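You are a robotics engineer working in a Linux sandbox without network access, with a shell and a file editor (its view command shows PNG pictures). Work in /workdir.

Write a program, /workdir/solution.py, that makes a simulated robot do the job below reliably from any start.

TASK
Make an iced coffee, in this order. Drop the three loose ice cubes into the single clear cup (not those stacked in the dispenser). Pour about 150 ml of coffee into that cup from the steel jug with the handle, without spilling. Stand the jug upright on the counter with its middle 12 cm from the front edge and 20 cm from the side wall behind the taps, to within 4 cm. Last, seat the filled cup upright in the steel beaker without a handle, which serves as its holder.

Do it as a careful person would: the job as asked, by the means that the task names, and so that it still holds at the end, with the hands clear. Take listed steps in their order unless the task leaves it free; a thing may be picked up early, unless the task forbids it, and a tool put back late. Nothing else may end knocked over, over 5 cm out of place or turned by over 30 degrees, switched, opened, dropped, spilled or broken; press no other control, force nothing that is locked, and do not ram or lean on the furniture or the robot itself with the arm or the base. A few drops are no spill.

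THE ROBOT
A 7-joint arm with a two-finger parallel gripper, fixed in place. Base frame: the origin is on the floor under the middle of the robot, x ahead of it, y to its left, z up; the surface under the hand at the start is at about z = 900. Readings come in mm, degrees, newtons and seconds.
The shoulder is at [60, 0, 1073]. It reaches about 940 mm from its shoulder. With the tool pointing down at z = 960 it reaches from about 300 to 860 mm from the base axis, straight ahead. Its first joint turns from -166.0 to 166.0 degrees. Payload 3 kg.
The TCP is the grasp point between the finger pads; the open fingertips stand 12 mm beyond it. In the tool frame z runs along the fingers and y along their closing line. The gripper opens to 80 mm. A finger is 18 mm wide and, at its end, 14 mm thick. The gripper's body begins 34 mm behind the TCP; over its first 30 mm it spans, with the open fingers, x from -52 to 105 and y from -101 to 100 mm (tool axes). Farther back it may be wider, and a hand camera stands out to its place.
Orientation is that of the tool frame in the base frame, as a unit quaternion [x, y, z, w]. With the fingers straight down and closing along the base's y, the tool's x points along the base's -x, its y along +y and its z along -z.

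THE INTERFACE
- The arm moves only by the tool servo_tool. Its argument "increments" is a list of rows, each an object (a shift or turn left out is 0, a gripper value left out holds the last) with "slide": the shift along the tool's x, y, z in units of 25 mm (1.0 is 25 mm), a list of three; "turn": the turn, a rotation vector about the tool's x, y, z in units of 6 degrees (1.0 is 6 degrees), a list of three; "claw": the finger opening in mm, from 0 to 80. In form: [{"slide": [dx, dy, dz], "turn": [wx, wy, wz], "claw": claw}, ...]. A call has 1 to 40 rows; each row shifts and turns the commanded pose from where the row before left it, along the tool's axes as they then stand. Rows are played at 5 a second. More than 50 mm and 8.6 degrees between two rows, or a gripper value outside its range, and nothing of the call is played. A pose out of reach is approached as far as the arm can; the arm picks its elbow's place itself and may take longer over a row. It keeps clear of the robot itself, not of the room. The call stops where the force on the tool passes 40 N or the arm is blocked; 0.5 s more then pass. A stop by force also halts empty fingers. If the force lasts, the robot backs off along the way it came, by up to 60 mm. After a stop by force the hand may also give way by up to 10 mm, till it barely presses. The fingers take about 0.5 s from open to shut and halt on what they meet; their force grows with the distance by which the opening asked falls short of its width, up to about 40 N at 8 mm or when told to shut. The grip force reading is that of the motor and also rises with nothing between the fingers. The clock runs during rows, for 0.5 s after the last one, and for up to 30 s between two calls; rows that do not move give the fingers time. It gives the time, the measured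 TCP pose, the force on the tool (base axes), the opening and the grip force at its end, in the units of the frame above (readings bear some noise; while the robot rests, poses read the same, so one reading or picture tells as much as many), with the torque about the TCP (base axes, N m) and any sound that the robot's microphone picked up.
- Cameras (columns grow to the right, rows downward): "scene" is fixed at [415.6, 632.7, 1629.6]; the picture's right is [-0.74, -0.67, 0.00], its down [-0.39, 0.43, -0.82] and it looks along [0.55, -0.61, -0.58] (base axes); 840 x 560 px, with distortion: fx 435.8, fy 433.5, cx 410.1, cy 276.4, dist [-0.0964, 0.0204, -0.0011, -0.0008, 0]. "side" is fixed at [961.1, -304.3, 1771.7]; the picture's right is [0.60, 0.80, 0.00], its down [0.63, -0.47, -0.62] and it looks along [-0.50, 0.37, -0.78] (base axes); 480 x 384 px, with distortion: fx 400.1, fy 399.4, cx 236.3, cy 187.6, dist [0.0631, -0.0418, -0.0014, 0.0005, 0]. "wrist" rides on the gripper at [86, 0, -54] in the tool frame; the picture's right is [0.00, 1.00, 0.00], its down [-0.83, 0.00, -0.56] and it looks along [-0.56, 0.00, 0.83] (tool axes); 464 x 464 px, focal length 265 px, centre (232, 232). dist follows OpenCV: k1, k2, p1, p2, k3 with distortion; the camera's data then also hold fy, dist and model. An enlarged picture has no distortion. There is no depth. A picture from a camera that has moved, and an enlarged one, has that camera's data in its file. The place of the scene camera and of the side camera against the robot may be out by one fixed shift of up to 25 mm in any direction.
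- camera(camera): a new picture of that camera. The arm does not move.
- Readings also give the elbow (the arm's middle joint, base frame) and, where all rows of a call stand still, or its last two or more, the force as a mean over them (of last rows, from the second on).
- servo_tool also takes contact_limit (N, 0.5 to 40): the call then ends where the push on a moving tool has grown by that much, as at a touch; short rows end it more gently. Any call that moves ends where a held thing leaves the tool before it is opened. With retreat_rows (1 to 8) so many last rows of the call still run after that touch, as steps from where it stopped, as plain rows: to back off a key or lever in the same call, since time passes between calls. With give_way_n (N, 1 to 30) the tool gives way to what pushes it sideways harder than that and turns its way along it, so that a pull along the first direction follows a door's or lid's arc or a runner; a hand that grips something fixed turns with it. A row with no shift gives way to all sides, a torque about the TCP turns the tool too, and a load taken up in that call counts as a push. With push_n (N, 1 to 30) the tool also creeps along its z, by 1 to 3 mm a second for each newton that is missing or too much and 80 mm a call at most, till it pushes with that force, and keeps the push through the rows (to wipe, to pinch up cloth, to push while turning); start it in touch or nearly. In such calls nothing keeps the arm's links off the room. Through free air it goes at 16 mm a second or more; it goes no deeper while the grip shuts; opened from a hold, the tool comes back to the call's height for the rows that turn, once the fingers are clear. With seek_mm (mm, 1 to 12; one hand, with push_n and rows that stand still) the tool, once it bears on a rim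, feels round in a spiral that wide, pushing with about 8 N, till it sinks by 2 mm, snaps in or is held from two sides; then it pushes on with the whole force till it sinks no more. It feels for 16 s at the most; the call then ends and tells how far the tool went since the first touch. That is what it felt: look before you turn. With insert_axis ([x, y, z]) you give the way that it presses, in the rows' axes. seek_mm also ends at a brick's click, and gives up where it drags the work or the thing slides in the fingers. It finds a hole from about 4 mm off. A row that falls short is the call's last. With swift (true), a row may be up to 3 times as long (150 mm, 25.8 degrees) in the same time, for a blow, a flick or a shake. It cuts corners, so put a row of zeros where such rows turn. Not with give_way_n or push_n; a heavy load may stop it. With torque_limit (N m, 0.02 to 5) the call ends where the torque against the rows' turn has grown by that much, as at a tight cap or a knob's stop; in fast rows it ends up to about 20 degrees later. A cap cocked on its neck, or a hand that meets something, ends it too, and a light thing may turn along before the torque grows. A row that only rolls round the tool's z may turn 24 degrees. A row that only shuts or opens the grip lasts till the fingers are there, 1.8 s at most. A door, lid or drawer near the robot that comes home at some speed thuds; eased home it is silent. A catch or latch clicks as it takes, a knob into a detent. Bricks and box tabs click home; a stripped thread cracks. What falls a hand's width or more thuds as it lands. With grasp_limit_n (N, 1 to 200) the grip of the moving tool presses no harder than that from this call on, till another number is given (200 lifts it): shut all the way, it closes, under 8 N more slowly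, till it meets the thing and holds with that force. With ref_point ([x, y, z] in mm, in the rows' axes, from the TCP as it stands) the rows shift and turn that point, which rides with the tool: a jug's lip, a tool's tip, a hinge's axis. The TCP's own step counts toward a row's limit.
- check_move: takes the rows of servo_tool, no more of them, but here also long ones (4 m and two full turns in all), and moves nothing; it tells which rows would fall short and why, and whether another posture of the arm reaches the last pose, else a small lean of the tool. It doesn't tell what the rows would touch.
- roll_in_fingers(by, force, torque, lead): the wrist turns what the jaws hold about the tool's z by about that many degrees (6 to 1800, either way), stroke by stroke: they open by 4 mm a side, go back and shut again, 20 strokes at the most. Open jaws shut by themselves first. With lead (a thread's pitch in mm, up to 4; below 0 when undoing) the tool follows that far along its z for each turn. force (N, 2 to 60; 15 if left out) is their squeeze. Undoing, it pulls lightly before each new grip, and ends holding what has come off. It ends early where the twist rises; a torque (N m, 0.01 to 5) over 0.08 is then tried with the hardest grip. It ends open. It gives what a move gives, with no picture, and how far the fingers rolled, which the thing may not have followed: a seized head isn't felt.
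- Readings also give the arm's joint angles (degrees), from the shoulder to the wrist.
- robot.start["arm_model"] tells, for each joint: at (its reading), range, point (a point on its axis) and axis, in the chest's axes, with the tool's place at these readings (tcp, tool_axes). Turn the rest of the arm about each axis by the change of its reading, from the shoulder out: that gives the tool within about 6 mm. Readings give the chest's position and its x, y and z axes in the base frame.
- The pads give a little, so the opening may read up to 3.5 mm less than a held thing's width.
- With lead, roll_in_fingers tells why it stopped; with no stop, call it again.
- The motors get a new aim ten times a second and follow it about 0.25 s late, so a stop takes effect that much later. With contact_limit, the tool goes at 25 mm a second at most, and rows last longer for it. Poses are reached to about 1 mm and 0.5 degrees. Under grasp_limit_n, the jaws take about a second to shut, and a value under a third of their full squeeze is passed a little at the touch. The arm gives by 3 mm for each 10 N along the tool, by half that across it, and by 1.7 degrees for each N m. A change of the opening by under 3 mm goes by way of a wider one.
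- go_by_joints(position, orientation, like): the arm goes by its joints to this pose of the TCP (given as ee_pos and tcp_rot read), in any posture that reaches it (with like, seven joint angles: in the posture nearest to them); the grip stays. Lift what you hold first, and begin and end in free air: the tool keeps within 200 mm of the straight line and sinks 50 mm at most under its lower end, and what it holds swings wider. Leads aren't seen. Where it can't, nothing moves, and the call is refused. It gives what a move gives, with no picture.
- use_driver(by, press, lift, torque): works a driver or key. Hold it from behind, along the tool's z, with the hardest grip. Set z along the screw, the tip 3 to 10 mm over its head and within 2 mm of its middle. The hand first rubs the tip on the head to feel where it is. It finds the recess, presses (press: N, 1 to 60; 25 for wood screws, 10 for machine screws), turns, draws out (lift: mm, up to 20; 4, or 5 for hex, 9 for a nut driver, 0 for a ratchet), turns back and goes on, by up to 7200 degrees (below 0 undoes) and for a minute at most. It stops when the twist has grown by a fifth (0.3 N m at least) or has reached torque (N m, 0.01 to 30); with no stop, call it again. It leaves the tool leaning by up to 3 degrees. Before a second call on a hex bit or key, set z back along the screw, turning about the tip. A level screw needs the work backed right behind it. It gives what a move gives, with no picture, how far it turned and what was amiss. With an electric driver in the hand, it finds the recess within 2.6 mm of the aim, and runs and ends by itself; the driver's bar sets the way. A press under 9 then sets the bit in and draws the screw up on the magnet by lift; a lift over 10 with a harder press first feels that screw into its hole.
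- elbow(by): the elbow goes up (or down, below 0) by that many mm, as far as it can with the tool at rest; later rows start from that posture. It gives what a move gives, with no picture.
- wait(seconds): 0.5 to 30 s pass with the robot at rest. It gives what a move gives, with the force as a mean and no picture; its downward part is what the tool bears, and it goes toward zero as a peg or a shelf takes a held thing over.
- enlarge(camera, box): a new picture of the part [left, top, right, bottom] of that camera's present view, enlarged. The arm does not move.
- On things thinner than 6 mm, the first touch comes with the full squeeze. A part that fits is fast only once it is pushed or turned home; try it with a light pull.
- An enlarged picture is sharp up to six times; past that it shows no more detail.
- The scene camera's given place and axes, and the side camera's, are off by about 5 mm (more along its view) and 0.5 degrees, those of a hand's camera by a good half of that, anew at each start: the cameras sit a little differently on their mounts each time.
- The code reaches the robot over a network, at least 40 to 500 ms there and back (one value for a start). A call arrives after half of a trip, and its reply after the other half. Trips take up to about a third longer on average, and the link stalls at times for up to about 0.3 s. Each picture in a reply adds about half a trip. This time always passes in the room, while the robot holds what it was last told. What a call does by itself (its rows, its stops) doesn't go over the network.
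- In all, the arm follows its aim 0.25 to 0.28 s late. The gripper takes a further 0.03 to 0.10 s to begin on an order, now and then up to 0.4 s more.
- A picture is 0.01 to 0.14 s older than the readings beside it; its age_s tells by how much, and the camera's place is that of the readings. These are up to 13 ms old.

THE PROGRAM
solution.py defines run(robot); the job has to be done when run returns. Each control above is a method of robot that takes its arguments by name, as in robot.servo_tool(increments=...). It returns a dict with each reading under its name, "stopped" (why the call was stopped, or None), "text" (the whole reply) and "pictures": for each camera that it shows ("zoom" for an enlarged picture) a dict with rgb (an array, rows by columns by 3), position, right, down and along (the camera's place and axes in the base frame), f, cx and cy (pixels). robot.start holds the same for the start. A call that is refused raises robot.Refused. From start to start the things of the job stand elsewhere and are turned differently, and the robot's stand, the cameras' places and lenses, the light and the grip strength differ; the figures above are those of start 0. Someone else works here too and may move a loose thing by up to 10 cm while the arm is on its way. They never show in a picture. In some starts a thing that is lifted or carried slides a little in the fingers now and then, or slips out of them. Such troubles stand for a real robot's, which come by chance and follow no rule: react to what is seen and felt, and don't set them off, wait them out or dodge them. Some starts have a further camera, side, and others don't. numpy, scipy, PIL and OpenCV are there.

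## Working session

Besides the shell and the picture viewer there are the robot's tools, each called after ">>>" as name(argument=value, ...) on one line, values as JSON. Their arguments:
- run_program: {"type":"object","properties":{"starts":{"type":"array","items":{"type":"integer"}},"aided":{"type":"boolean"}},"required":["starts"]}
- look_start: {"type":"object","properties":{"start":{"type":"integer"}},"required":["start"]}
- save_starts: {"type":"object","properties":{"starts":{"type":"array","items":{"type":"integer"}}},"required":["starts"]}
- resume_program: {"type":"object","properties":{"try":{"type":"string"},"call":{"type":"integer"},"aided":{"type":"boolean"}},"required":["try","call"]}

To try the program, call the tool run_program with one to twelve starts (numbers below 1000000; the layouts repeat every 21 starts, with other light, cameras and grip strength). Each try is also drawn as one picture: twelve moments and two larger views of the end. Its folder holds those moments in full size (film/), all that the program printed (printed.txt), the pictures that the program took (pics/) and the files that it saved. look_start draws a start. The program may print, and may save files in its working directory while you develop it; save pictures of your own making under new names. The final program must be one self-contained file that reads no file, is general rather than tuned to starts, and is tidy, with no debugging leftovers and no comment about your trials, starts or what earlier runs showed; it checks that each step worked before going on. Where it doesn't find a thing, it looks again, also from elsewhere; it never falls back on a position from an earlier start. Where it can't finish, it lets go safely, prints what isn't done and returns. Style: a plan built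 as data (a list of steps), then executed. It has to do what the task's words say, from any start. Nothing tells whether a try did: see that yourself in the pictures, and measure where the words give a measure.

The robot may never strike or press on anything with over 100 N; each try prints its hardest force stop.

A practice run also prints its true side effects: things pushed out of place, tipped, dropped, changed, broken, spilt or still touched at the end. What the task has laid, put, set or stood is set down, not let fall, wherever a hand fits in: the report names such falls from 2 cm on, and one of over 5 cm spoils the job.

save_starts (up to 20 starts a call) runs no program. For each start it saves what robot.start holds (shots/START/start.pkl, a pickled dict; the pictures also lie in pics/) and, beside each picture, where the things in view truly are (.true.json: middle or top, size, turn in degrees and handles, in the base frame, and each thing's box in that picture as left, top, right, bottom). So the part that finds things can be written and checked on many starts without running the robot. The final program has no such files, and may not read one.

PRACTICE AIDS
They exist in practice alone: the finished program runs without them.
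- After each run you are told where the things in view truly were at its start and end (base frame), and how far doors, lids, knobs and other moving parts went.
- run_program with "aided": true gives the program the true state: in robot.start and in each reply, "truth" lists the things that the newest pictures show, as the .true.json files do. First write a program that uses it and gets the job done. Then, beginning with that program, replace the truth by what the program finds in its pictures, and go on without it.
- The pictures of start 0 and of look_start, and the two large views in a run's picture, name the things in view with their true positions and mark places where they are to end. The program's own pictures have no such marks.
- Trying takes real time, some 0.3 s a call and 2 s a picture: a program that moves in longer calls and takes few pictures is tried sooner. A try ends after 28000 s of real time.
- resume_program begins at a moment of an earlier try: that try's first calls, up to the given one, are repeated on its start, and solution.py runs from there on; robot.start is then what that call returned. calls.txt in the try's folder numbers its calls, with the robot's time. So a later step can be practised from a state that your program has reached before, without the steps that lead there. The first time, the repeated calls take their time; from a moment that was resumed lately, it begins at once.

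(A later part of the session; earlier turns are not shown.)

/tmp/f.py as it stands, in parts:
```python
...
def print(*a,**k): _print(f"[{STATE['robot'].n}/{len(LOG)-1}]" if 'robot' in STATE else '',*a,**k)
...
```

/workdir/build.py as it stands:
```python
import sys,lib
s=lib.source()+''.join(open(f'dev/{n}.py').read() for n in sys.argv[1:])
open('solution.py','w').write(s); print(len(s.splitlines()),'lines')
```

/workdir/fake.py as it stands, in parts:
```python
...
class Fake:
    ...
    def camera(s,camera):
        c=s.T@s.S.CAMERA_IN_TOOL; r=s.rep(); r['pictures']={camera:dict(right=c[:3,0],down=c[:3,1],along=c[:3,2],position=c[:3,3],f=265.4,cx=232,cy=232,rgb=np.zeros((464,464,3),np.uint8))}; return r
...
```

>>> run_program(starts=[100,101,102,103,104,105,106,107,108,109,110,111])

```text
start 100: the program ran to its end; ended at 773 s after 261 calls; force stops 0; side effects: none; picture: runs/036_start100/film.png
truly, at the start (base frame, mm): ice cube middle [634.0, 3.0, 909.0], turned 126.0 degrees; plastic cup middle [494.0, 593.0, 959.0], turned -138.0 degrees; ice cube middle [542.0, 178.0, 909.0], turned 178.0 degrees; ice cube middle [519.0, 119.0, 909.0], turned 166.0 degrees; steel milk jug middle [341.0, 305.0, 955.0], turned 0.0 degrees; right counter corner top [523.0, 198.0, 900.0], turned -45.0 degrees; steel beaker middle [742.0, 472.0, 944.0], turned -37.0 degrees
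truly, at the end (base frame, mm): ice cube middle [758.0, 477.0, 981.0], turned 54.0 degrees; plastic cup middle [741.0, 471.0, 982.0], turned -143.0 degrees; ice cube middle [730.0, 454.0, 981.0], turned -112.0 degrees; ice cube middle [729.0, 484.0, 980.0], turned -116.0 degrees; steel milk jug middle [572.0, 88.0, 955.0], turned -74.0 degrees; right counter corner top [523.0, 198.0, 900.0], turned -45.0 degrees; steel beaker middle [741.0, 471.0, 944.0], turned -40.0 degrees
truly, parts that move: right pick-up tray slides from 0 (shut) to 135 (open) mm: 0 at the start, 0 to 0 on the way, 0 at the end; hot water key slides from 0 (shut) to 2 (open) mm: -0 at the start, -0 to -0 on the way, -0 at the end; americano key slides from 0 (shut) to 2 (open) mm: -0 at the start, -0 to -0 on the way, -0 at the end; rinse key slides from 0 (shut) to 2 (open) mm: -0 at the start, -0 to -0 on the way, -0 at the end; lungo key slides from 0 (shut) to 2 (open) mm: -0 at the start, -0 to -0 on the way, -0 at the end; stop key slides from 0 (shut) to 2 (open) mm: -0 at the start, -0 to -0 on the way, -0 at the end; double key slides from 0 (shut) to 2 (open) mm: -0 at the start, -0 to -0 on the way, -0 at the end; espresso key slides from 0 (shut) to 2 (open) mm: -0 at the start, -0 to -0 on the way, -0 at the end
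done: find the counter
done: find the things
done: drop ice cube 1 into the cup
done: drop ice cube 2 into the cup
done: drop ice cube 3 into the cup
pour the coffee: the arm fell short
pour the coffee: the arm fell short
pour the coffee: the jug doesn't sit in the fingers as it should
151 ml are poured
done: pour the coffee
done: stand the jug at its place
done: seat the cup in the beaker
done: see that the jug is still at its place

start 101: the program ran to its end; ended at 523 s after 194 calls; force stops 0; side effects: none; picture: runs/036_start101/film.png
truly, at the start (base frame, mm): ice cube middle [658.0, 106.0, 909.0], turned 34.0 degrees; plastic cup middle [841.0, 320.0, 959.0], turned 173.0 degrees; ice cube middle [617.0, 115.0, 909.0], turned 45.0 degrees; ice cube middle [717.0, -82.0, 909.0], turned 138.0 degrees; steel milk jug middle [512.0, 238.0, 955.0], turned -101.0 degrees; right counter corner top [594.0, 57.0, 900.0], turned -45.0 degrees; steel beaker middle [523.0, 470.0, 944.0], turned 39.0 degrees
truly, at the end (base frame, mm): ice cube middle [533.0, 481.0, 987.0], turned -45.0 degrees; plastic cup middle [521.0, 467.0, 989.0], turned 103.0 degrees; ice cube middle [505.0, 464.0, 987.0], turned -100.0 degrees; ice cube middle [533.0, 453.0, 986.0], turned -161.0 degrees; steel milk jug middle [641.0, -54.0, 955.0], turned -121.0 degrees; right counter corner top [594.0, 57.0, 900.0], turned -45.0 degrees; steel beaker middle [521.0, 467.0, 944.0], turned 40.0 degrees
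truly, parts that move: right pick-up tray slides from 0 (shut) to 135 (open) mm: 0 at the start, 0 to 0 on the way, 0 at the end; americano key slides from 0 (shut) to 2 (open) mm: -0 at the start, -0 to -0 on the way, -0 at the end; hot water key slides from 0 (shut) to 2 (open) mm: -0 at the start, -0 to -0 on the way, -0 at the end; lungo key slides from 0 (shut) to 2 (open) mm: -0 at the start, -0 to -0 on the way, -0 at the end; rinse key slides from 0 (shut) to 2 (open) mm: -0 at the start, -0 to -0 on the way, -0 at the end; double key slides from 0 (shut) to 2 (open) mm: -0 at the start, -0 to -0 on the way, -0 at the end; stop key slides from 0 (shut) to 2 (open) mm: -0 at the start, -0 to -0 on the way, -0 at the end; espresso key slides from 0 (shut) to 2 (open) mm: -0 at the start, -0 to -0 on the way, -0 at the end
done: find the counter
done: find the things
done: drop ice cube 1 into the cup
done: drop ice cube 2 into the cup
drop ice cube 3 into the cup: the cube is no longer where it was
done: drop ice cube 3 into the cup
146 ml are poured
done: pour the coffee
done: stand the jug at its place
done: seat the cup in the beaker
done: see that the jug is still at its place

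start 102: the program ran to its end; ended at 463 s after 187 calls; force stops 0; side effects: none; picture: runs/036_start102/film.png
truly, at the start (base frame, mm): ice cube middle [544.0, -42.0, 909.0], turned 97.0 degrees; plastic cup middle [829.0, 122.0, 959.0], turned 170.0 degrees; ice cube middle [453.0, -309.0, 909.0], turned 8.0 degrees; ice cube middle [422.0, -108.0, 909.0], turned -36.0 degrees; steel milk jug middle [545.0, 118.0, 955.0], turned 163.0 degrees; right counter corner top [510.0, -80.0, 900.0], turned -90.0 degrees; steel beaker middle [739.0, 247.0, 944.0], turned 80.0 degrees; right pick-up tray middle [527.0, 276.0, 916.0], slid to 0.0 (shut 0.0, open 135.0)
truly, at the end (base frame, mm): ice cube middle [734.0, 228.0, 987.0], turned 7.0 degrees; plastic cup middle [738.0, 245.0, 988.0], turned 114.0 degrees; ice cube middle [756.0, 239.0, 987.0], turned 15.0 degrees; ice cube middle [735.0, 256.0, 986.0], turned 113.0 degrees; steel milk jug middle [477.0, -187.0, 955.0], turned 25.0 degrees; right counter corner top [510.0, -80.0, 900.0], turned -90.0 degrees; steel beaker middle [738.0, 245.0, 944.0], turned 82.0 degrees
truly, parts that move: right pick-up tray slides from 0 (shut) to 135 (open) mm: 0 at the start, 0 to 0 on the way, 0 at the end; americano key slides from 0 (shut) to 2 (open) mm: -0 at the start, -0 to -0 on the way, -0 at the end; hot water key slides from 0 (shut) to 2 (open) mm: -0 at the start, -0 to -0 on the way, -0 at the end; lungo key slides from 0 (shut) to 2 (open) mm: -0 at the start, -0 to -0 on the way, -0 at the end; rinse key slides from 0 (shut) to 2 (open) mm: -0 at the start, -0 to -0 on the way, -0 at the end; double key slides from 0 (shut) to 2 (open) mm: -0 at the start, -0 to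 -0 on the way, -0 at the end; stop key slides from 0 (shut) to 2 (open) mm: -0 at the start, -0 to -0 on the way, -0 at the end; espresso key slides from 0 (shut) to 2 (open) mm: -0 at the start, -0 to -0 on the way, -0 at the end
done: find the counter
done: find the things
done: drop ice cube 1 into the cup
done: drop ice cube 2 into the cup
done: drop ice cube 3 into the cup
157 ml are poured
done: pour the coffee
done: stand the jug at its place
done: seat the cup in the beaker
done: see that the jug is still at its place

start 103: the program ran to its end; ended at 583 s after 271 calls; force stops 0; side effects: milk jug tipped; spilled 246 ml or g; milk jug was dropped, not set down; something was spilt; picture: runs/036_start103/film.png
truly, at the start (base frame, mm): ice cube middle [368.0, -128.0, 909.0], turned 139.0 degrees; plastic cup middle [666.0, 323.0, 959.0], turned 5.0 degrees; ice cube middle [412.0, -74.0, 909.0], turned -104.0 degrees; ice cube middle [433.0, -184.0, 909.0], turned -159.0 degrees; steel milk jug middle [367.0, 222.0, 955.0], turned 146.0 degrees; right counter corner top [360.0, 20.0, 900.0], turned -90.0 degrees; steel beaker middle [859.0, 341.0, 944.0], turned 95.0 degrees; right pick-up tray middle [377.0, 376.0, 916.0], slid to 0.0 (shut 0.0, open 135.0)
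truly, at the end (base frame, mm): ice cube middle [668.0, 310.0, 922.0], turned 144.0 degrees; plastic cup middle [666.0, 324.0, 959.0], turned 5.0 degrees; ice cube middle [651.0, 331.0, 922.0], turned 68.0 degrees; ice cube middle [675.0, 335.0, 921.0], turned -12.0 degrees; steel milk jug middle [297.0, 163.0, 935.0], turned 98.0 degrees; right counter corner top [360.0, 20.0, 900.0], turned -90.0 degrees; steel beaker middle [859.0, 341.0, 944.0], turned 95.0 degrees; right pick-up tray middle [377.0, 376.0, 916.0], slid to 0.0 (shut 0.0, open 135.0); lungo key middle [922.0, 113.0, 1254.0], slid to -0.0 (shut 0.0, open 2.0); americano key middle [905.0, 66.0, 1254.0], slid to -0.0 (shut 0.0, open 2.0); double key middle [940.0, 160.0, 1254.0], slid to -0.0 (shut 0.0, open 2.0); hot water key middle [888.0, 19.0, 1254.0], slid to -0.0 (shut 0.0, open 2.0)
truly, parts that move: right pick-up tray slides from 0 (shut) to 135 (open) mm: 0 at the start, 0 to 0 on the way, 0 at the end; americano key slides from 0 (shut) to 2 (open) mm: -0 at the start, -0 to -0 on the way, -0 at the end; lungo key slides from 0 (shut) to 2 (open) mm: -0 at the start, -0 to -0 on the way, -0 at the end; hot water key slides from 0 (shut) to 2 (open) mm: -0 at the start, -0 to -0 on the way, -0 at the end; double key slides from 0 (shut) to 2 (open) mm: -0 at the start, -0 to -0 on the way, -0 at the end; rinse key slides from 0 (shut) to 2 (open) mm: -0 at the start, -0 to -0 on the way, -0 at the end; espresso key slides from 0 (shut) to 2 (open) mm: -0 at the start, -0 to -0 on the way, -0 at the end; stop key slides from 0 (shut) to 2 (open) mm: -0 at the start, -0 to -0 on the way, -0 at the end
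done: find the counter
done: find the things
done: drop ice cube 1 into the cup
done: drop ice cube 2 into the cup
done: drop ice cube 3 into the cup
pour the coffee: stopped in row 18: the held thing left the tool; the commanded pose is now the measured one
pour the coffee: the jug isn't to be seen
pour the coffee: the jug isn't to be seen
pour the coffee: the jug isn't to be seen
pour the coffee: the jug isn't to be seen
pour the coffee: the jug isn't to be seen
pour the coffee: the jug isn't to be seen
pour the coffee: the jug isn't to be seen
not done: pour the coffee; stand the jug at its place; seat the cup in the beaker; see that the jug is still at its place

start 104: the program ran to its end; ended at 532 s after 205 calls; force stops 0; side effects: none; picture: runs/036_start104/film.png
truly, at the start (base frame, mm): ice cube middle [349.0, -235.0, 909.0], turned 26.0 degrees; plastic cup middle [634.0, 198.0, 959.0], turned 98.0 degrees; ice cube middle [380.0, -193.0, 909.0], turned -108.0 degrees; ice cube middle [449.0, -255.0, 909.0], turned 161.0 degrees; steel milk jug middle [303.0, 91.0, 955.0], turned -176.0 degrees; right counter corner top [360.0, -80.0, 900.0], turned -90.0 degrees; steel beaker middle [833.0, 367.0, 944.0], turned 116.0 degrees; americano key middle [905.0, -34.0, 1254.0], slid to -0.0 (shut 0.0, open 2.0); hot water key middle [888.0, -81.0, 1254.0], slid to -0.0 (shut 0.0, open 2.0); lungo key middle [922.0, 13.0, 1254.0], slid to -0.0 (shut 0.0, open 2.0); rinse key middle [871.0, -128.0, 1254.0], slid to -0.0 (shut 0.0, open 2.0); double key middle [940.0, 60.0, 1254.0], slid to -0.0 (shut 0.0, open 2.0); standby key middle [961.0, 116.0, 1325.0], slid to -0.0 (shut 0.0, open 2.0); stop key middle [854.0, -175.0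, 1254.0], slid to -0.0 (shut 0.0, open 2.0); espresso key middle [957.0, 107.0, 1254.0], slid to -0.0 (shut 0.0, open 2.0)
truly, at the end (base frame, mm): ice cube middle [849.0, 356.0, 980.0], turned -50.0 degrees; plastic cup middle [833.0, 366.0, 982.0], turned 168.0 degrees; ice cube middle [818.0, 358.0, 980.0], turned 12.0 degrees; ice cube middle [841.0, 383.0, 979.0], turned -133.0 degrees; steel milk jug middle [327.0, -197.0, 955.0], turned -60.0 degrees; right counter corner top [360.0, -80.0, 900.0], turned -90.0 degrees; steel beaker middle [832.0, 367.0, 944.0], turned 117.0 degrees
truly, parts that move: americano key slides from 0 (shut) to 2 (open) mm: -0 at the start, -0 to -0 on the way, -0 at the end; hot water key slides from 0 (shut) to 2 (open) mm: -0 at the start, -0 to -0 on the way, -0 at the end; lungo key slides from 0 (shut) to 2 (open) mm: -0 at the start, -0 to -0 on the way, -0 at the end; rinse key slides from 0 (shut) to 2 (open) mm: -0 at the start, -0 to -0 on the way, -0 at the end; double key slides from 0 (shut) to 2 (open) mm: -0 at the start, -0 to -0 on the way, -0 at the end; standby key slides from 0 (shut) to 2 (open) mm: -0 at the start, -0 to -0 on the way, -0 at the end; stop key slides from 0 (shut) to 2 (open) mm: -0 at the start, -0 to -0 on the way, -0 at the end; espresso key slides from 0 (shut) to 2 (open) mm: -0 at the start, -0 to -0 on the way, -0 at the end
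done: find the counter
done: find the things
done: drop ice cube 1 into the cup
done: drop ice cube 2 into the cup
done: drop ice cube 3 into the cup
pour the coffee: the jug doesn't sit in the fingers as it should
153 ml are poured
done: pour the coffee
done: stand the jug at its place
done: seat the cup in the beaker
done: see that the jug is still at its place

start 105: the program ran to its end; ended at 431 s after 181 calls; force stops 0; side effects: none; picture: runs/036_start105/film.png
truly, at the start (base frame, mm): ice cube middle [441.0, -262.0, 909.0], turned 87.0 degrees; plastic cup middle [589.0, 3.0, 959.0], turned 107.0 degrees; ice cube middle [469.0, -312.0, 909.0], turned 47.0 degrees; ice cube middle [427.0, -156.0, 909.0], turned -98.0 degrees; steel milk jug middle [378.0, -7.0, 955.0], turned 142.0 degrees; right counter corner top [410.0, -130.0, 900.0], turned -90.0 degrees; steel beaker middle [757.0, 245.0, 944.0], turned 81.0 degrees
truly, at the end (base frame, mm): ice cube middle [772.0, 245.0, 989.0], turned -93.0 degrees; plastic cup middle [757.0, 247.0, 989.0], turned 145.0 degrees; ice cube middle [747.0, 233.0, 989.0], turned -177.0 degrees; ice cube middle [747.0, 260.0, 988.0], turned -93.0 degrees; steel milk jug middle [381.0, -242.0, 955.0], turned -20.0 degrees; right counter corner top [410.0, -130.0, 900.0], turned -90.0 degrees; steel beaker middle [757.0, 247.0, 944.0], turned 80.0 degrees
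truly, parts that move: right pick-up tray slides from 0 (shut) to 135 (open) mm: 0 at the start, 0 to 0 on the way, 0 at the end; stop key slides from 0 (shut) to 2 (open) mm: -0 at the start, -0 to -0 on the way, -0 at the end; hot water key slides from 0 (shut) to 2 (open) mm: -0 at the start, -0 to -0 on the way, -0 at the end; americano key slides from 0 (shut) to 2 (open) mm: -0 at the start, -0 to -0 on the way, -0 at the end; rinse key slides from 0 (shut) to 2 (open) mm: -0 at the start, -0 to -0 on the way, -0 at the end; lungo key slides from 0 (shut) to 2 (open) mm: -0 at the start, -0 to -0 on the way, -0 at the end; double key slides from 0 (shut) to 2 (open) mm: -0 at the start, -0 to -0 on the way, -0 at the end; espresso key slides from 0 (shut) to 2 (open) mm: -0 at the start, -0 to -0 on the way, -0 at the end
done: find the counter
done: find the things
done: drop ice cube 1 into the cup
done: drop ice cube 2 into the cup
done: drop ice cube 3 into the cup
148 ml are poured
done: pour the coffee
done: stand the jug at its place
seat the cup in the beaker: the cup is no longer where it was
done: seat the cup in the beaker
done: see that the jug is still at its place

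start 106: the program ran to its end; ended at 447 s after 187 calls; force stops 0; side effects: none; picture: runs/036_start106/film.png
truly, at the start (base frame, mm): ice cube middle [450.0, -243.0, 909.0], turned 180.0 degrees; plastic cup middle [852.0, 19.0, 959.0], turned 178.0 degrees; ice cube middle [465.0, -133.0, 909.0], turned -121.0 degrees; ice cube middle [498.0, -249.0, 909.0], turned -115.0 degrees; steel milk jug middle [426.0, 53.0, 955.0], turned -77.0 degrees; right counter corner top [460.0, -80.0, 900.0], turned -90.0 degrees; steel beaker middle [758.0, 141.0, 944.0], turned -137.0 degrees; right pick-up tray middle [477.0, 276.0, 916.0], slid to 0.0 (shut 0.0, open 135.0)
truly, at the end (base frame, mm): ice cube middle [755.0, 126.0, 980.0], turned 116.0 degrees; plastic cup middle [758.0, 143.0, 982.0], turned -139.0 degrees; ice cube middle [775.0, 145.0, 980.0], turned -68.0 degrees; ice cube middle [750.0, 149.0, 979.0], turned 26.0 degrees; steel milk jug middle [422.0, -180.0, 955.0], turned 77.0 degrees; right counter corner top [460.0, -80.0, 900.0], turned -90.0 degrees; steel beaker middle [758.0, 143.0, 944.0], turned -139.0 degrees
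truly, parts that move: right pick-up tray slides from 0 (shut) to 135 (open) mm: 0 at the start, 0 to 0 on the way, 0 at the end; americano key slides from 0 (shut) to 2 (open) mm: -0 at the start, -0 to -0 on the way, -0 at the end; hot water key slides from 0 (shut) to 2 (open) mm: -0 at the start, -0 to -0 on the way, -0 at the end; lungo key slides from 0 (shut) to 2 (open) mm: -0 at the start, -0 to -0 on the way, -0 at the end; rinse key slides from 0 (shut) to 2 (open) mm: -0 at the start, -0 to -0 on the way, -0 at the end; double key slides from 0 (shut) to 2 (open) mm: -0 at the start, -0 to -0 on the way, -0 at the end; stop key slides from 0 (shut) to 2 (open) mm: -0 at the start, -0 to -0 on the way, -0 at the end; espresso key slides from 0 (shut) to 2 (open) mm: -0 at the start, -0 to -0 on the way, -0 at the end
done: find the counter
done: find the things
done: drop ice cube 1 into the cup
done: drop ice cube 2 into the cup
done: drop ice cube 3 into the cup
148 ml are poured
done: pour the coffee
done: stand the jug at its place
done: seat the cup in the beaker
done: see that the jug is still at its place

start 107: the program ran to its end; ended at 464 s after 188 calls; force stops 0; side effects: none; picture: runs/036_start107/film.png
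truly, at the start (base frame, mm): ice cube middle [845.0, -33.0, 909.0], turned -38.0 degrees; plastic cup middle [739.0, 388.0, 959.0], turned 41.0 degrees; ice cube middle [709.0, 34.0, 909.0], turned 79.0 degrees; ice cube middle [689.0, -66.0, 909.0], turned -13.0 degrees; steel milk jug middle [576.0, 145.0, 955.0], turned -68.0 degrees; right counter corner top [665.0, 57.0, 900.0], turned -45.0 degrees; steel beaker middle [635.0, 706.0, 944.0], turned -149.0 degrees
truly, at the end (base frame, mm): ice cube middle [647.0, 718.0, 986.0], turned 172.0 degrees; plastic cup middle [635.0, 706.0, 989.0], turned 148.0 degrees; ice cube middle [622.0, 708.0, 985.0], turned -99.0 degrees; ice cube middle [650.0, 695.0, 985.0], turned -100.0 degrees; steel milk jug middle [715.0, -60.0, 955.0], turned -91.0 degrees; right counter corner top [665.0, 57.0, 900.0], turned -45.0 degrees; steel beaker middle [635.0, 706.0, 944.0], turned -149.0 degrees
truly, parts that move: right pick-up tray slides from 0 (shut) to 135 (open) mm: 0 at the start, 0 to 0 on the way, 0 at the end; americano key slides from 0 (shut) to 2 (open) mm: -0 at the start, -0 to -0 on the way, -0 at the end; hot water key slides from 0 (shut) to 2 (open) mm: -0 at the start, -0 to -0 on the way, -0 at the end; lungo key slides from 0 (shut) to 2 (open) mm: -0 at the start, -0 to -0 on the way, -0 at the end; rinse key slides from 0 (shut) to 2 (open) mm: -0 at the start, -0 to -0 on the way, -0 at the end; double key slides from 0 (shut) to 2 (open) mm: -0 at the start, -0 to -0 on the way, -0 at the end; stop key slides from 0 (shut) to 2 (open) mm: -0 at the start, -0 to -0 on the way, -0 at the end; espresso key slides from 0 (shut) to 2 (open) mm: -0 at the start, -0 to -0 on the way, -0 at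 the end
done: find the counter
done: find the things
done: drop ice cube 1 into the cup
done: drop ice cube 2 into the cup
done: drop ice cube 3 into the cup
142 ml are poured
done: pour the coffee
done: stand the jug at its place
done: seat the cup in the beaker
done: see that the jug is still at its place

start 108: the program ran to its end; ended at 415 s after 167 calls; force stops 0; side effects: none; picture: runs/036_start108/film.png
truly, at the start (base frame, mm): ice cube middle [385.0, 213.0, 909.0], turned -174.0 degrees; plastic cup middle [429.0, 642.0, 959.0], turned 139.0 degrees; ice cube middle [559.0, 156.0, 909.0], turned 38.0 degrees; ice cube middle [521.0, 84.0, 909.0], turned 163.0 degrees; steel milk jug middle [365.0, 376.0, 955.0], turned 100.0 degrees; steel beaker middle [490.0, 753.0, 944.0], turned -169.0 degrees; right pick-up tray middle [177.0, 568.0, 916.0], slid to 0.0 (shut 0.0, open 135.0)
truly, at the end (base frame, mm): ice cube middle [497.0, 736.0, 979.0], turned 119.0 degrees; plastic cup middle [492.0, 754.0, 983.0], turned -167.0 degrees; ice cube middle [512.0, 759.0, 979.0], turned 107.0 degrees; ice cube middle [488.0, 762.0, 979.0], turned -76.0 degrees; steel milk jug middle [470.0, 191.0, 955.0], turned -72.0 degrees; right counter corner top [417.0, 304.0, 900.0], turned -45.0 degrees; steel beaker middle [492.0, 754.0, 944.0], turned -167.0 degrees
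truly, parts that move: right pick-up tray slides from 0 (shut) to 135 (open) mm: 0 at the start, 0 to 0 on the way, 0 at the end; americano key slides from 0 (shut) to 2 (open) mm: -0 at the start, -0 to -0 on the way, -0 at the end; hot water key slides from 0 (shut) to 2 (open) mm: -0 at the start, -0 to -0 on the way, -0 at the end; rinse key slides from 0 (shut) to 2 (open) mm: -0 at the start, -0 to -0 on the way, -0 at the end; stop key slides from 0 (shut) to 2 (open) mm: -0 at the start, -0 to -0 on the way, -0 at the end; middle pick-up tray slides from 0 (shut) to 135 (open) mm: 0 at the start, 0 to 0 on the way, 0 at the end; left pick-up tray slides from 0 (shut) to 135 (open) mm: 0 at the start, 0 to 0 on the way, 0 at the end
done: find the counter
done: find the things
done: drop ice cube 1 into the cup
done: drop ice cube 2 into the cup
done: drop ice cube 3 into the cup
155 ml are poured
done: pour the coffee
done: stand the jug at its place
done: seat the cup in the beaker
done: see that the jug is still at its place

start 109: the program ran to its end; ended at 452 s after 175 calls; force stops 0; side effects: none; picture: runs/036_start109/film.png
truly, at the start (base frame, mm): ice cube middle [453.0, 266.0, 909.0], turned 38.0 degrees; plastic cup middle [362.0, 461.0, 959.0], turned 31.0 degrees; ice cube middle [274.0, 272.0, 909.0], turned -126.0 degrees; ice cube middle [566.0, 163.0, 909.0], turned 30.0 degrees; steel milk jug middle [202.0, 386.0, 955.0], turned 52.0 degrees; right counter corner top [382.0, 269.0, 900.0], turned -45.0 degrees; steel beaker middle [298.0, 747.0, 944.0], turned -11.0 degrees; right pick-up tray middle [142.0, 532.0, 916.0], slid to 0.0 (shut 0.0, open 135.0)
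truly, at the end (base frame, mm): ice cube middle [283.0, 759.0, 982.0], turned -139.0 degrees; plastic cup middle [298.0, 746.0, 982.0], turned 89.0 degrees; ice cube middle [286.0, 732.0, 981.0], turned -86.0 degrees; steel milk jug middle [426.0, 165.0, 955.0], turned 164.0 degrees; right counter corner top [382.0, 269.0, 900.0], turned -45.0 degrees; steel beaker middle [298.0, 745.0, 944.0], turned -14.0 degrees
truly, parts that move: right pick-up tray slides from 0 (shut) to 135 (open) mm: 0 at the start, 0 to 0 on the way, 0 at the end; americano key slides from 0 (shut) to 2 (open) mm: -0 at the start, -0 to -0 on the way, -0 at the end; lungo key slides from 0 (shut) to 2 (open) mm: -0 at the start, -0 to -0 on the way, -0 at the end; hot water key slides from 0 (shut) to 2 (open) mm: -0 at the start, -0 to -0 on the way, -0 at the end; double key slides from 0 (shut) to 2 (open) mm: -0 at the start, -0 to -0 on the way, -0 at the end; rinse key slides from 0 (shut) to 2 (open) mm: -0 at the start, -0 to -0 on the way, -0 at the end; espresso key slides from 0 (shut) to 2 (open) mm: -0 at the start, -0 to -0 on the way, -0 at the end; standby key slides from 0 (shut) to 2 (open) mm: -0 at the start, -0 to -0 on the way, -0 at the end
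done: find the counter
done: find the things
done: drop ice cube 1 into the cup
done: drop ice cube 2 into the cup
done: drop ice cube 3 into the cup
145 ml are poured
done: pour the coffee
done: stand the jug at its place
done: seat the cup in the beaker
done: see that the jug is still at its place

start 110: the program ran to its end; ended at 427 s after 181 calls; force stops 0; side effects: none; picture: runs/036_start110/film.png
truly, at the start (base frame, mm): ice cube middle [500.0, 12.0, 909.0], turned -96.0 degrees; plastic cup middle [727.0, 51.0, 959.0], turned 17.0 degrees; ice cube middle [363.0, -95.0, 909.0], turned 164.0 degrees; ice cube middle [471.0, -50.0, 909.0], turned 46.0 degrees; steel milk jug middle [477.0, 118.0, 955.0], turned 144.0 degrees; right counter corner top [410.0, -30.0, 900.0], turned -90.0 degrees; steel beaker middle [865.0, 395.0, 944.0], turned 146.0 degrees; right pick-up tray middle [427.0, 326.0, 916.0], slid to 0.0 (shut 0.0, open 135.0); middle pick-up tray middle [427.0, 529.0, 916.0], slid to 0.0 (shut 0.0, open 135.0)
truly, at the end (base frame, mm): ice cube middle [876.0, 384.0, 986.0], turned -76.0 degrees; plastic cup middle [865.0, 394.0, 987.0], turned 153.0 degrees; ice cube middle [858.0, 409.0, 986.0], turned -175.0 degrees; ice cube middle [851.0, 385.0, 985.0], turned 86.0 degrees; steel milk jug middle [369.0, -146.0, 955.0], turned -72.0 degrees; right counter corner top [410.0, -30.0, 900.0], turned -90.0 degrees; steel beaker middle [865.0, 394.0, 944.0], turned 147.0 degrees
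truly, parts that move: right pick-up tray slides from 0 (shut) to 135 (open) mm: 0 at the start, 0 to 0 on the way, 0 at the end; middle pick-up tray slides from 0 (shut) to 135 (open) mm: 0 at the start, 0 to 0 on the way, 0 at the end; stop key slides from 0 (shut) to 2 (open) mm: -0 at the start, -0 to -0 on the way, -0 at the end
done: find the counter
done: find the things
done: drop ice cube 1 into the cup
done: drop ice cube 2 into the cup
done: drop ice cube 3 into the cup
pour the coffee: the jug doesn't sit in the fingers as it should
151 ml are poured
done: pour the coffee
done: stand the jug at its place
done: seat the cup in the beaker
done: see that the jug is still at its place

start 111: the program ran to its end; ended at 445 s after 171 calls; force stops 0; side effects: none; picture: runs/036_start111/film.png
truly, at the start (base frame, mm): ice cube middle [514.0, -108.0, 909.0], turned -51.0 degrees; plastic cup middle [745.0, 284.0, 959.0], turned 24.0 degrees; ice cube middle [406.0, -136.0, 909.0], turned -120.0 degrees; ice cube middle [418.0, -258.0, 909.0], turned 135.0 degrees; steel milk jug middle [448.0, 2.0, 955.0], turned 19.0 degrees; right counter corner top [460.0, -80.0, 900.0], turned -90.0 degrees; steel beaker middle [769.0, 86.0, 944.0], turned -49.0 degrees
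truly, at the end (base frame, mm): ice cube middle [767.0, 101.0, 981.0], turned 176.0 degrees; plastic cup middle [771.0, 90.0, 982.0], turned -25.0 degrees; ice cube middle [777.0, 73.0, 981.0], turned -94.0 degrees; ice cube middle [756.0, 78.0, 980.0], turned 85.0 degrees; steel milk jug middle [424.0, -181.0, 955.0], turned 77.0 degrees; right counter corner top [460.0, -80.0, 900.0], turned -90.0 degrees; steel beaker middle [771.0, 89.0, 944.0], turned -50.0 degrees
truly, parts that move: right pick-up tray slides from 0 (shut) to 135 (open) mm: 0 at the start, 0 to 0 on the way, 0 at the end; americano key slides from 0 (shut) to 2 (open) mm: -0 at the start, -0 to -0 on the way, -0 at the end; lungo key slides from 0 (shut) to 2 (open) mm: -0 at the start, -0 to -0 on the way, -0 at the end; double key slides from 0 (shut) to 2 (open) mm: -0 at the start, -0 to -0 on the way, -0 at the end; espresso key slides from 0 (shut) to 2 (open) mm: -0 at the start, -0 to -0 on the way, -0 at the end; standby key slides from 0 (shut) to 2 (open) mm: -0 at the start, -0 to -0 on the way, -0 at the end; ristretto key slides from 0 (shut) to 2 (open) mm: -0 at the start, -0 to -0 on the way, -0 at the end; middle pick-up tray slides from 0 (shut) to 135 (open) mm: 0 at the start, 0 to 0 on the way, 0 at the end
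done: find the counter
done: find the things
done: drop ice cube 1 into the cup
done: drop ice cube 2 into the cup
done: drop ice cube 3 into the cup
167 ml are poured
done: pour the coffee
done: stand the jug at its place
done: seat the cup in the beaker
done: see that the jug is still at its place
```

```bash
cd /workdir; cmp solution.py v/solution_a.py; ls runs/036_start103 runs/036_start103/film; sed -n 78,100p runs/036_start103/calls.txt | cut -c1-260
```

```text
runs/036_start103:
calls.txt
film
film.png
pics
printed.txt
solution.py

runs/036_start103/film:
00_0s.png
01_22s.png
02_60s.png
03_81s.png
04_111s.png
05_152s.png
06_192s.png
07_255s.png
08_322s.png
09_381s.png
10_476s.png
11_583s.png
78 172.3 s camera
79 176.7 s servo_tool
80 176.8 s camera
81 179.9 s servo_tool
82 180.1 s camera
83 181.9 s servo_tool
84 188.4 s servo_tool
85 188.6 s camera
86 189.8 s servo_tool
87 192.0 s servo_tool
88 192.2 s camera
89 213.1 s wait
90 217.6 s servo_tool
91 218.7 s servo_tool
92 221.2 s servo_tool
93 221.4 s camera
94 225.6 s servo_tool
95 225.8 s camera
96 229.0 s servo_tool
97 229.2 s camera
98 234.0 s servo_tool
99 234.1 s camera
100 237.2 s servo_tool
```

View /workdir/runs/036_start103/film.png

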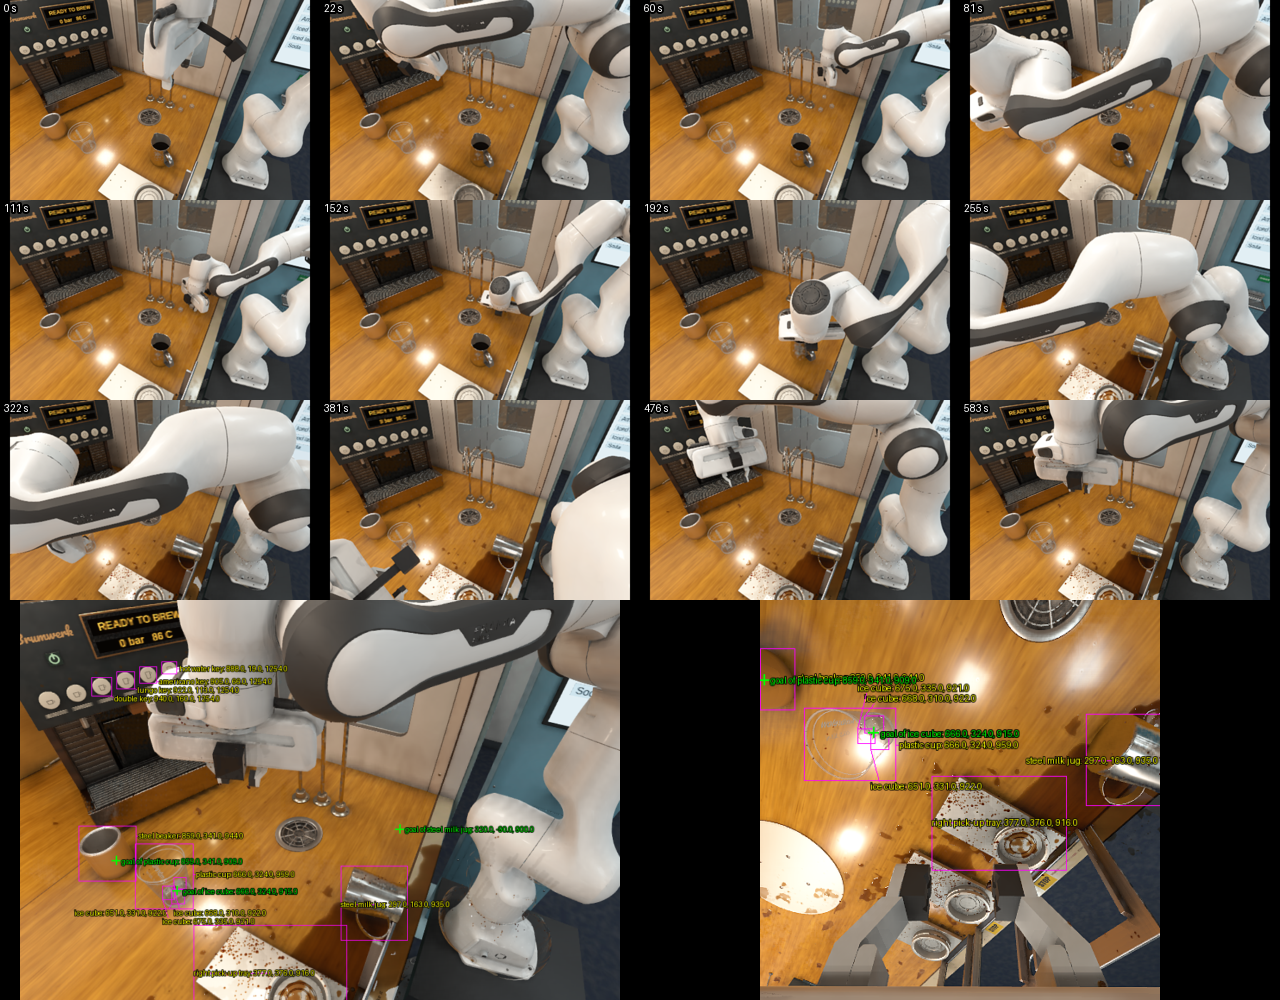

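```bash
cd /workdir; ls runs/036_start103/pics | sed -n 60,90p | tr '\n' ' '; echo; sed -n 78,175p runs/036_start100/calls.txt | awk '{printf "%s:%s:%s ",$1,$2,substr($4,1,4)}'; echo; ls runs/036_start100/pics | grep png | tr '\n' ' '
```

```text
078_wrist.png 081_wrist.json 081_wrist.png 085_wrist.json 085_wrist.png 090_wrist.json 090_wrist.png 092_wrist.json 092_wrist.png 094_wrist.json 094_wrist.png 098_wrist.json 098_wrist.png 100_wrist.json 100_wrist.png 102_wrist.json 102_wrist.png 106_wrist.json 106_wrist.png 110_wrist.json 110_wrist.png 116_wrist.json 116_wrist.png 119_wrist.json 119_wrist.png 121_wrist.json 121_wrist.png 123_wrist.json 123_wrist.png 125_wrist.json 125_wrist.png 
78:197.8:came 79:202.7:serv 80:203.2:came 81:206.9:serv 82:207.4:came 83:209.7:serv 84:216.3:serv 85:216.7:came 86:218.3:serv 87:220.9:serv 88:221.3:came 89:242.7:wait 90:250.3:serv 91:250.8:came 92:259.5:serv 93:267.7:serv 94:268.1:came 95:273.9:serv 96:274.4:came 97:276.9:serv 98:279.4:wait 99:282.3:wait 100:282.9:came 101:285.9:serv 102:288.3:wait 103:291.3:wait 104:291.8:came 105:294.4:serv 106:296.9:wait 107:299.9:wait 108:300.3:came 109:302.9:serv 110:305.4:wait 111:308.4:wait 112:308.9:came 113:311.6:serv 114:314.1:wait 115:317.2:wait 116:317.7:came 117:320.4:serv 118:323.0:wait 119:326.1:wait 120:326.6:came 121:329.5:serv 122:331.9:wait 123:334.9:wait 124:335.4:came 125:338.1:serv 126:340.6:wait 127:343.6:wait 128:344.0:came 129:346.0:serv 130:348.5:wait 131:351.5:wait 132:351.9:came 133:354.1:serv 134:356.6:wait 135:359.6:wait 136:360.0:came 137:362.0:serv 138:364.5:wait 139:367.4:wait 140:367.9:came 141:369.8:serv 142:372.3:wait 143:375.3:wait 144:375.8:came 145:377.8:serv 146:380.2:wait 147:383.3:wait 148:383.8:came 149:386.8:serv 150:389.3:wait 151:392.2:wait 152:392.8:came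 153:394.8:serv 154:397.2:wait 155:408.3:wait 156:408.9:came 157:410.8:serv 158:413.3:wait 159:424.2:wait 160:424.8:came 161:427.6:serv 162:428.8:serv 163:435.7:serv 164:436.2:came 165:441.7:serv 166:442.1:came 167:443.7:serv 168:448.9:serv 169:450.2:serv 170:453.0:serv 171:456.2:serv 172:456.7:came 173:459.9:serv 174:460.4:came 175:462.6:serv 
000_scene.png 000_side.png 000_wrist.png 001_wrist.png 002_scene.png 003_side.png 006_wrist.png 008_wrist.png 011_wrist.png 014_wrist.png 016_wrist.png 019_wrist.png 021_wrist.png 024_wrist.png 026_wrist.png 029_wrist.png 033_wrist.png 037_wrist.png 043_wrist.png 045_wrist.png 048_wrist.png 051_wrist.png 055_wrist.png 059_wrist.png 063_wrist.png 068_wrist.png 071_wrist.png 073_wrist.png 077_wrist.png 079_wrist.png 083_wrist.png 087_wrist.png 093_wrist.png 095_wrist.png 097_wrist.png 101_wrist.png 103_wrist.png 106_wrist.png 109_wrist.png 113_wrist.png 117_wrist.png 121_wrist.png 124_wrist.png 128_wrist.png 133_wrist.png 137_wrist.png 142_wrist.png 146_wrist.png 151_wrist.png 155_wrist.png 160_wrist.png 164_wrist.png 168_wrist.png 173_wrist.png 177_wrist.png 182_wrist.png 186_wrist.png 191_wrist.png 195_wrist.png 200_wrist.png 202_wrist.png 208_wrist.png 211_wrist.png 214_wrist.png 217_wrist.png 219_wrist.png 222_wrist.png 224_wrist.png 228_wrist.png 233_wrist.png 238_wrist.png 242_wrist.png 247_wrist.png 251_wrist.png 256_wrist.png 260_wrist.png 264_wrist.png 269_wrist.png 273_wrist.png 275_wrist.png 281_wrist.png 283_wrist.png 286_wrist.png 288_wrist.png 291_wrist.png 294_wrist.png 296_wrist.png 298_wrist.png 305_wrist.png 307_wrist.png 
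```

```bash
cd /workdir; cat > m1.py <<'E'
import sys,glob,json
from PIL import Image,ImageDraw
# m1.py run first count : montage of the program's wrist pictures by their order
run,lo,n=sys.argv[1],int(sys.argv[2]),int(sys.argv[3]); sz=int(sys.argv[4]) if len(sys.argv)>4 else 400
fs=sorted(glob.glob(f'runs/{run}/pics/*_wrist.png'))[1:]
cols=min(n,1600//sz); W=Image.new('RGB',(cols*sz,-(-n//cols)*sz))
for k,f in enumerate(fs[lo:lo+n]):
    i=Image.open(f).resize((sz,sz)); ImageDraw.Draw(i).text((4,4),f'{lo+k} {f[-13:-10]}',fill='cyan'); W.paste(i,(k%cols*sz,k//cols*sz))
W.save('v/s.png')
E
python3 - <<'E'
for r in ('036_start103','036_start100'):
    c=[l.split() for l in open(f'/workdir/runs/{r}/calls.txt')]; cams=[l[0] for l in c if l[-1]=='camera']; print(r,list(enumerate(cams[:1]+cams[3:]))[28:62])
E
python3 m1.py 036_start103 31 4
```

```text
036_start103 [(28, '73'), (29, '75'), (30, '78'), (31, '80'), (32, '82'), (33, '85'), (34, '88'), (35, '93'), (36, '95'), (37, '97'), (38, '99'), (39, '101'), (40, '103'), (41, '105'), (42, '107'), (43, '109'), (44, '111'), (45, '113'), (46, '115'), (47, '117'), (48, '119'), (49, '121'), (50, '123'), (51, '125'), (52, '127'), (53, '129'), (54, '131'), (55, '133'), (56, '135'), (57, '137'), (58, '139'), (59, '141'), (60, '143'), (61, '145')]
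036_start100 [(28, '73'), (29, '75'), (30, '78'), (31, '80'), (32, '82'), (33, '85'), (34, '88'), (35, '91'), (36, '94'), (37, '96'), (38, '100'), (39, '104'), (40, '108'), (41, '112'), (42, '116'), (43, '120'), (44, '124'), (45, '128'), (46, '132'), (47, '136'), (48, '140'), (49, '144'), (50, '148'), (51, '152'), (52, '156'), (53, '160'), (54, '164'), (55, '166'), (56, '172'), (57, '174'), (58, '177'), (59, '180'), (60, '182'), (61, '184')]
```

View /workdir/v/s.png

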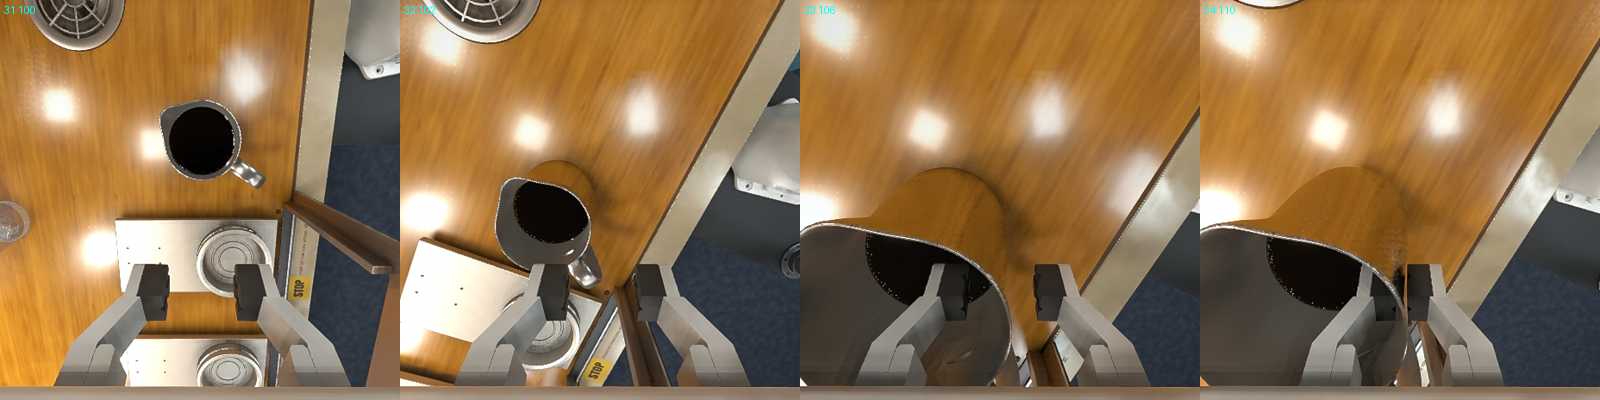

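```bash
cd /workdir; python3 build.py log
```

```text
1598 lines
```

>>> run_program(starts=[100,103], aided=true)

```text
start 100: the program ran to its end; ended at 481 s after 168 calls; force stops 0; side effects: none; picture: runs/037_start100/film.png
truly, at the start (base frame, mm): ice cube middle [634.0, 3.0, 909.0], turned 126.0 degrees; plastic cup middle [494.0, 593.0, 959.0], turned -138.0 degrees; ice cube middle [542.0, 178.0, 909.0], turned 178.0 degrees; ice cube middle [519.0, 119.0, 909.0], turned 166.0 degrees; steel milk jug middle [341.0, 305.0, 955.0], turned 0.0 degrees; right counter corner top [523.0, 198.0, 900.0], turned -45.0 degrees; steel beaker middle [742.0, 472.0, 944.0], turned -37.0 degrees
truly, at the end (base frame, mm): ice cube middle [746.0, 485.0, 978.0], turned -164.0 degrees; plastic cup middle [739.0, 472.0, 982.0], turned -114.0 degrees; ice cube middle [753.0, 464.0, 978.0], turned -162.0 degrees; ice cube middle [733.0, 455.0, 977.0], turned 108.0 degrees; steel milk jug middle [567.0, 96.0, 955.0], turned 151.0 degrees; right counter corner top [523.0, 198.0, 900.0], turned -45.0 degrees; steel beaker middle [739.0, 472.0, 944.0], turned -37.0 degrees
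truly, parts that move: right pick-up tray slides from 0 (shut) to 135 (open) mm: 0 at the start, 0 to 0 on the way, 0 at the end; hot water key slides from 0 (shut) to 2 (open) mm: -0 at the start, -0 to -0 on the way, -0 at the end; americano key slides from 0 (shut) to 2 (open) mm: -0 at the start, -0 to -0 on the way, -0 at the end; rinse key slides from 0 (shut) to 2 (open) mm: -0 at the start, -0 to -0 on the way, -0 at the end; lungo key slides from 0 (shut) to 2 (open) mm: -0 at the start, -0 to -0 on the way, -0 at the end; stop key slides from 0 (shut) to 2 (open) mm: -0 at the start, -0 to -0 on the way, -0 at the end; double key slides from 0 (shut) to 2 (open) mm: -0 at the start, -0 to -0 on the way, -0 at the end; espresso key slides from 0 (shut) to 2 (open) mm: -0 at the start, -0 to -0 on the way, -0 at the end
[21/9] done: find the counter
[21/9] done: find the things
[40/16] done: drop ice cube 1 into the cup
[59/23] done: drop ice cube 2 into the cup
[78/30] done: drop ice cube 3 into the cup
[134/46] 151 ml are poured
[134/46] done: pour the coffee
[144/49] done: stand the jug at its place
[166/57] done: seat the cup in the beaker
[168/58] done: see that the jug is still at its place
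[168/58] cpu 28 pictures 59

start 103: the program ran to its end; ended at 425 s after 171 calls; force stops 0; side effects: none; picture: runs/037_start103/film.png
truly, at the start (base frame, mm): ice cube middle [368.0, -128.0, 909.0], turned 139.0 degrees; plastic cup middle [666.0, 323.0, 959.0], turned 5.0 degrees; ice cube middle [412.0, -74.0, 909.0], turned -104.0 degrees; ice cube middle [433.0, -184.0, 909.0], turned -159.0 degrees; steel milk jug middle [367.0, 222.0, 955.0], turned 146.0 degrees; right counter corner top [360.0, 20.0, 900.0], turned -90.0 degrees; steel beaker middle [859.0, 341.0, 944.0], turned 95.0 degrees; right pick-up tray middle [377.0, 376.0, 916.0], slid to 0.0 (shut 0.0, open 135.0)
truly, at the end (base frame, mm): plastic cup middle [861.0, 342.0, 987.0], turned 63.0 degrees; ice cube middle [868.0, 346.0, 986.0], turned -88.0 degrees; steel milk jug middle [329.0, -87.0, 955.0], turned 0.0 degrees; right counter corner top [360.0, 20.0, 900.0], turned -90.0 degrees; steel beaker middle [860.0, 342.0, 944.0], turned 94.0 degrees
truly, parts that move: right pick-up tray slides from 0 (shut) to 135 (open) mm: 0 at the start, 0 to 0 on the way, 0 at the end; americano key slides from 0 (shut) to 2 (open) mm: -0 at the start, -0 to -0 on the way, -0 at the end; hot water key slides from 0 (shut) to 2 (open) mm: -0 at the start, -0 to -0 on the way, -0 at the end; lungo key slides from 0 (shut) to 2 (open) mm: -0 at the start, -0 to -0 on the way, -0 at the end; rinse key slides from 0 (shut) to 2 (open) mm: -0 at the start, -0 to -0 on the way, -0 at the end; double key slides from 0 (shut) to 2 (open) mm: -0 at the start, -0 to -0 on the way, -0 at the end; stop key slides from 0 (shut) to 2 (open) mm: -0 at the start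, -0 to -0 on the way, -0 at the end; espresso key slides from 0 (shut) to 2 (open) mm: -0 at the start, -0 to -0 on the way, -0 at the end
[21/9] done: find the counter
[21/9] done: find the things
[40/16] done: drop ice cube 1 into the cup
[59/23] done: drop ice cube 2 into the cup
[78/30] done: drop ice cube 3 into the cup
[137/47] 150 ml are poured
[137/47] done: pour the coffee
[147/50] done: stand the jug at its place
[169/58] done: seat the cup in the beaker
[171/59] done: see that the jug is still at its place
[171/59] cpu 30 pictures 60
```

```bash
cd /workdir; cat > dev/show.py <<'E'

def run(robot):
    print(robot.start['text'][:1500])
    print([(t['name'], t['centre'], t.get('tilt')) for t in robot.start.get('truth', []) if 'centre' in t and t['name'] in ('steel milk jug', 'plastic cup')])
    print(robot.camera(camera='scene')['text'][:80])
E
python3 build.py show
```

```text
1553 lines
```

>>> resume_program(try="036_start103", call=90, aided=true)

```text
start 103: the program ran to its end; ended at 218 s after 1 calls; force stops 0; side effects: milk jug tipped; spilled 244 ml or g; milk jug was dropped, not set down; something was spilt; picture: runs/038_start103/film.png
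truly, at the start (base frame, mm): ice cube middle [368.0, -128.0, 909.0], turned 139.0 degrees; plastic cup middle [666.0, 323.0, 959.0], turned 5.0 degrees; ice cube middle [412.0, -74.0, 909.0], turned -104.0 degrees; ice cube middle [433.0, -184.0, 909.0], turned -159.0 degrees; steel milk jug middle [367.0, 222.0, 955.0], turned 146.0 degrees; right counter corner top [360.0, 20.0, 900.0], turned -90.0 degrees; steel beaker middle [859.0, 341.0, 944.0], turned 95.0 degrees; right pick-up tray middle [377.0, 376.0, 916.0], slid to 0.0 (shut 0.0, open 135.0)
truly, at the end (base frame, mm): ice cube middle [668.0, 310.0, 922.0], turned 144.0 degrees; plastic cup middle [666.0, 324.0, 959.0], turned 5.0 degrees; ice cube middle [651.0, 331.0, 922.0], turned 68.0 degrees; ice cube middle [675.0, 335.0, 921.0], turned -12.0 degrees; steel milk jug middle [297.0, 163.0, 935.0], turned 98.0 degrees; right counter corner top [360.0, 20.0, 900.0], turned -90.0 degrees; steel beaker middle [859.0, 341.0, 944.0], turned 95.0 degrees; right pick-up tray middle [377.0, 376.0, 916.0], slid to 0.0 (shut 0.0, open 135.0); middle pick-up tray middle [377.0, 579.0, 916.0], slid to 0.0 (shut 0.0, open 135.0)
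truly, parts that move: right pick-up tray slides from 0 (shut) to 135 (open) mm: 0 at the start, 0 to 0 on the way, 0 at the end; americano key slides from 0 (shut) to 2 (open) mm: -0 at the start, -0 to -0 on the way, -0 at the end; lungo key slides from 0 (shut) to 2 (open) mm: -0 at the start, -0 to -0 on the way, -0 at the end; hot water key slides from 0 (shut) to 2 (open) mm: -0 at the start, -0 to -0 on the way, -0 at the end; double key slides from 0 (shut) to 2 (open) mm: -0 at the start, -0 to -0 on the way, -0 at the end; rinse key slides from 0 (shut) to 2 (open) mm: -0 at the start, -0 to -0 on the way, -0 at the end; espresso key slides from 0 (shut) to 2 (open) mm: -0 at the start, -0 to -0 on the way, -0 at the end; stop key slides from 0 (shut) to 2 (open) mm: -0 at the start, -0 to -0 on the way, -0 at the end
time: 217.6
ee_pos: [487.2, 290.9, 1204.0]
tcp_rot: [0.931, -0.319, 0.148, 0.095]
wrist_force: [0.6, 1.3, -1.7]
torque: [-0.15, 0.07, -0.05]
opening: 0.2
grip_force: 22.8
joint angles: [61.8, -9.0, -18.6, 109.7, -23.3, 81.3, -94.6]
elbow: [97.4, 11.8, 1396.8]
joints allow a turn about the tool's z of: [210.0, -110.0]
chest position: [0.5, 0.6, 1073.0]
chest axes: [[1.0, 0.0001, -0.0005], [-0.0001, 1.0, -0.0006], [0.0005, 0.0006, 1.0]]
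heard: thud
stopped in row 18: the held thing left the tool; the commanded pose is now the measured one
[('plastic cup', [666.0, 324.0, 959.0], 0), ('steel milk jug', [297.0, 163.0, 935.0], 94)]
taken
```

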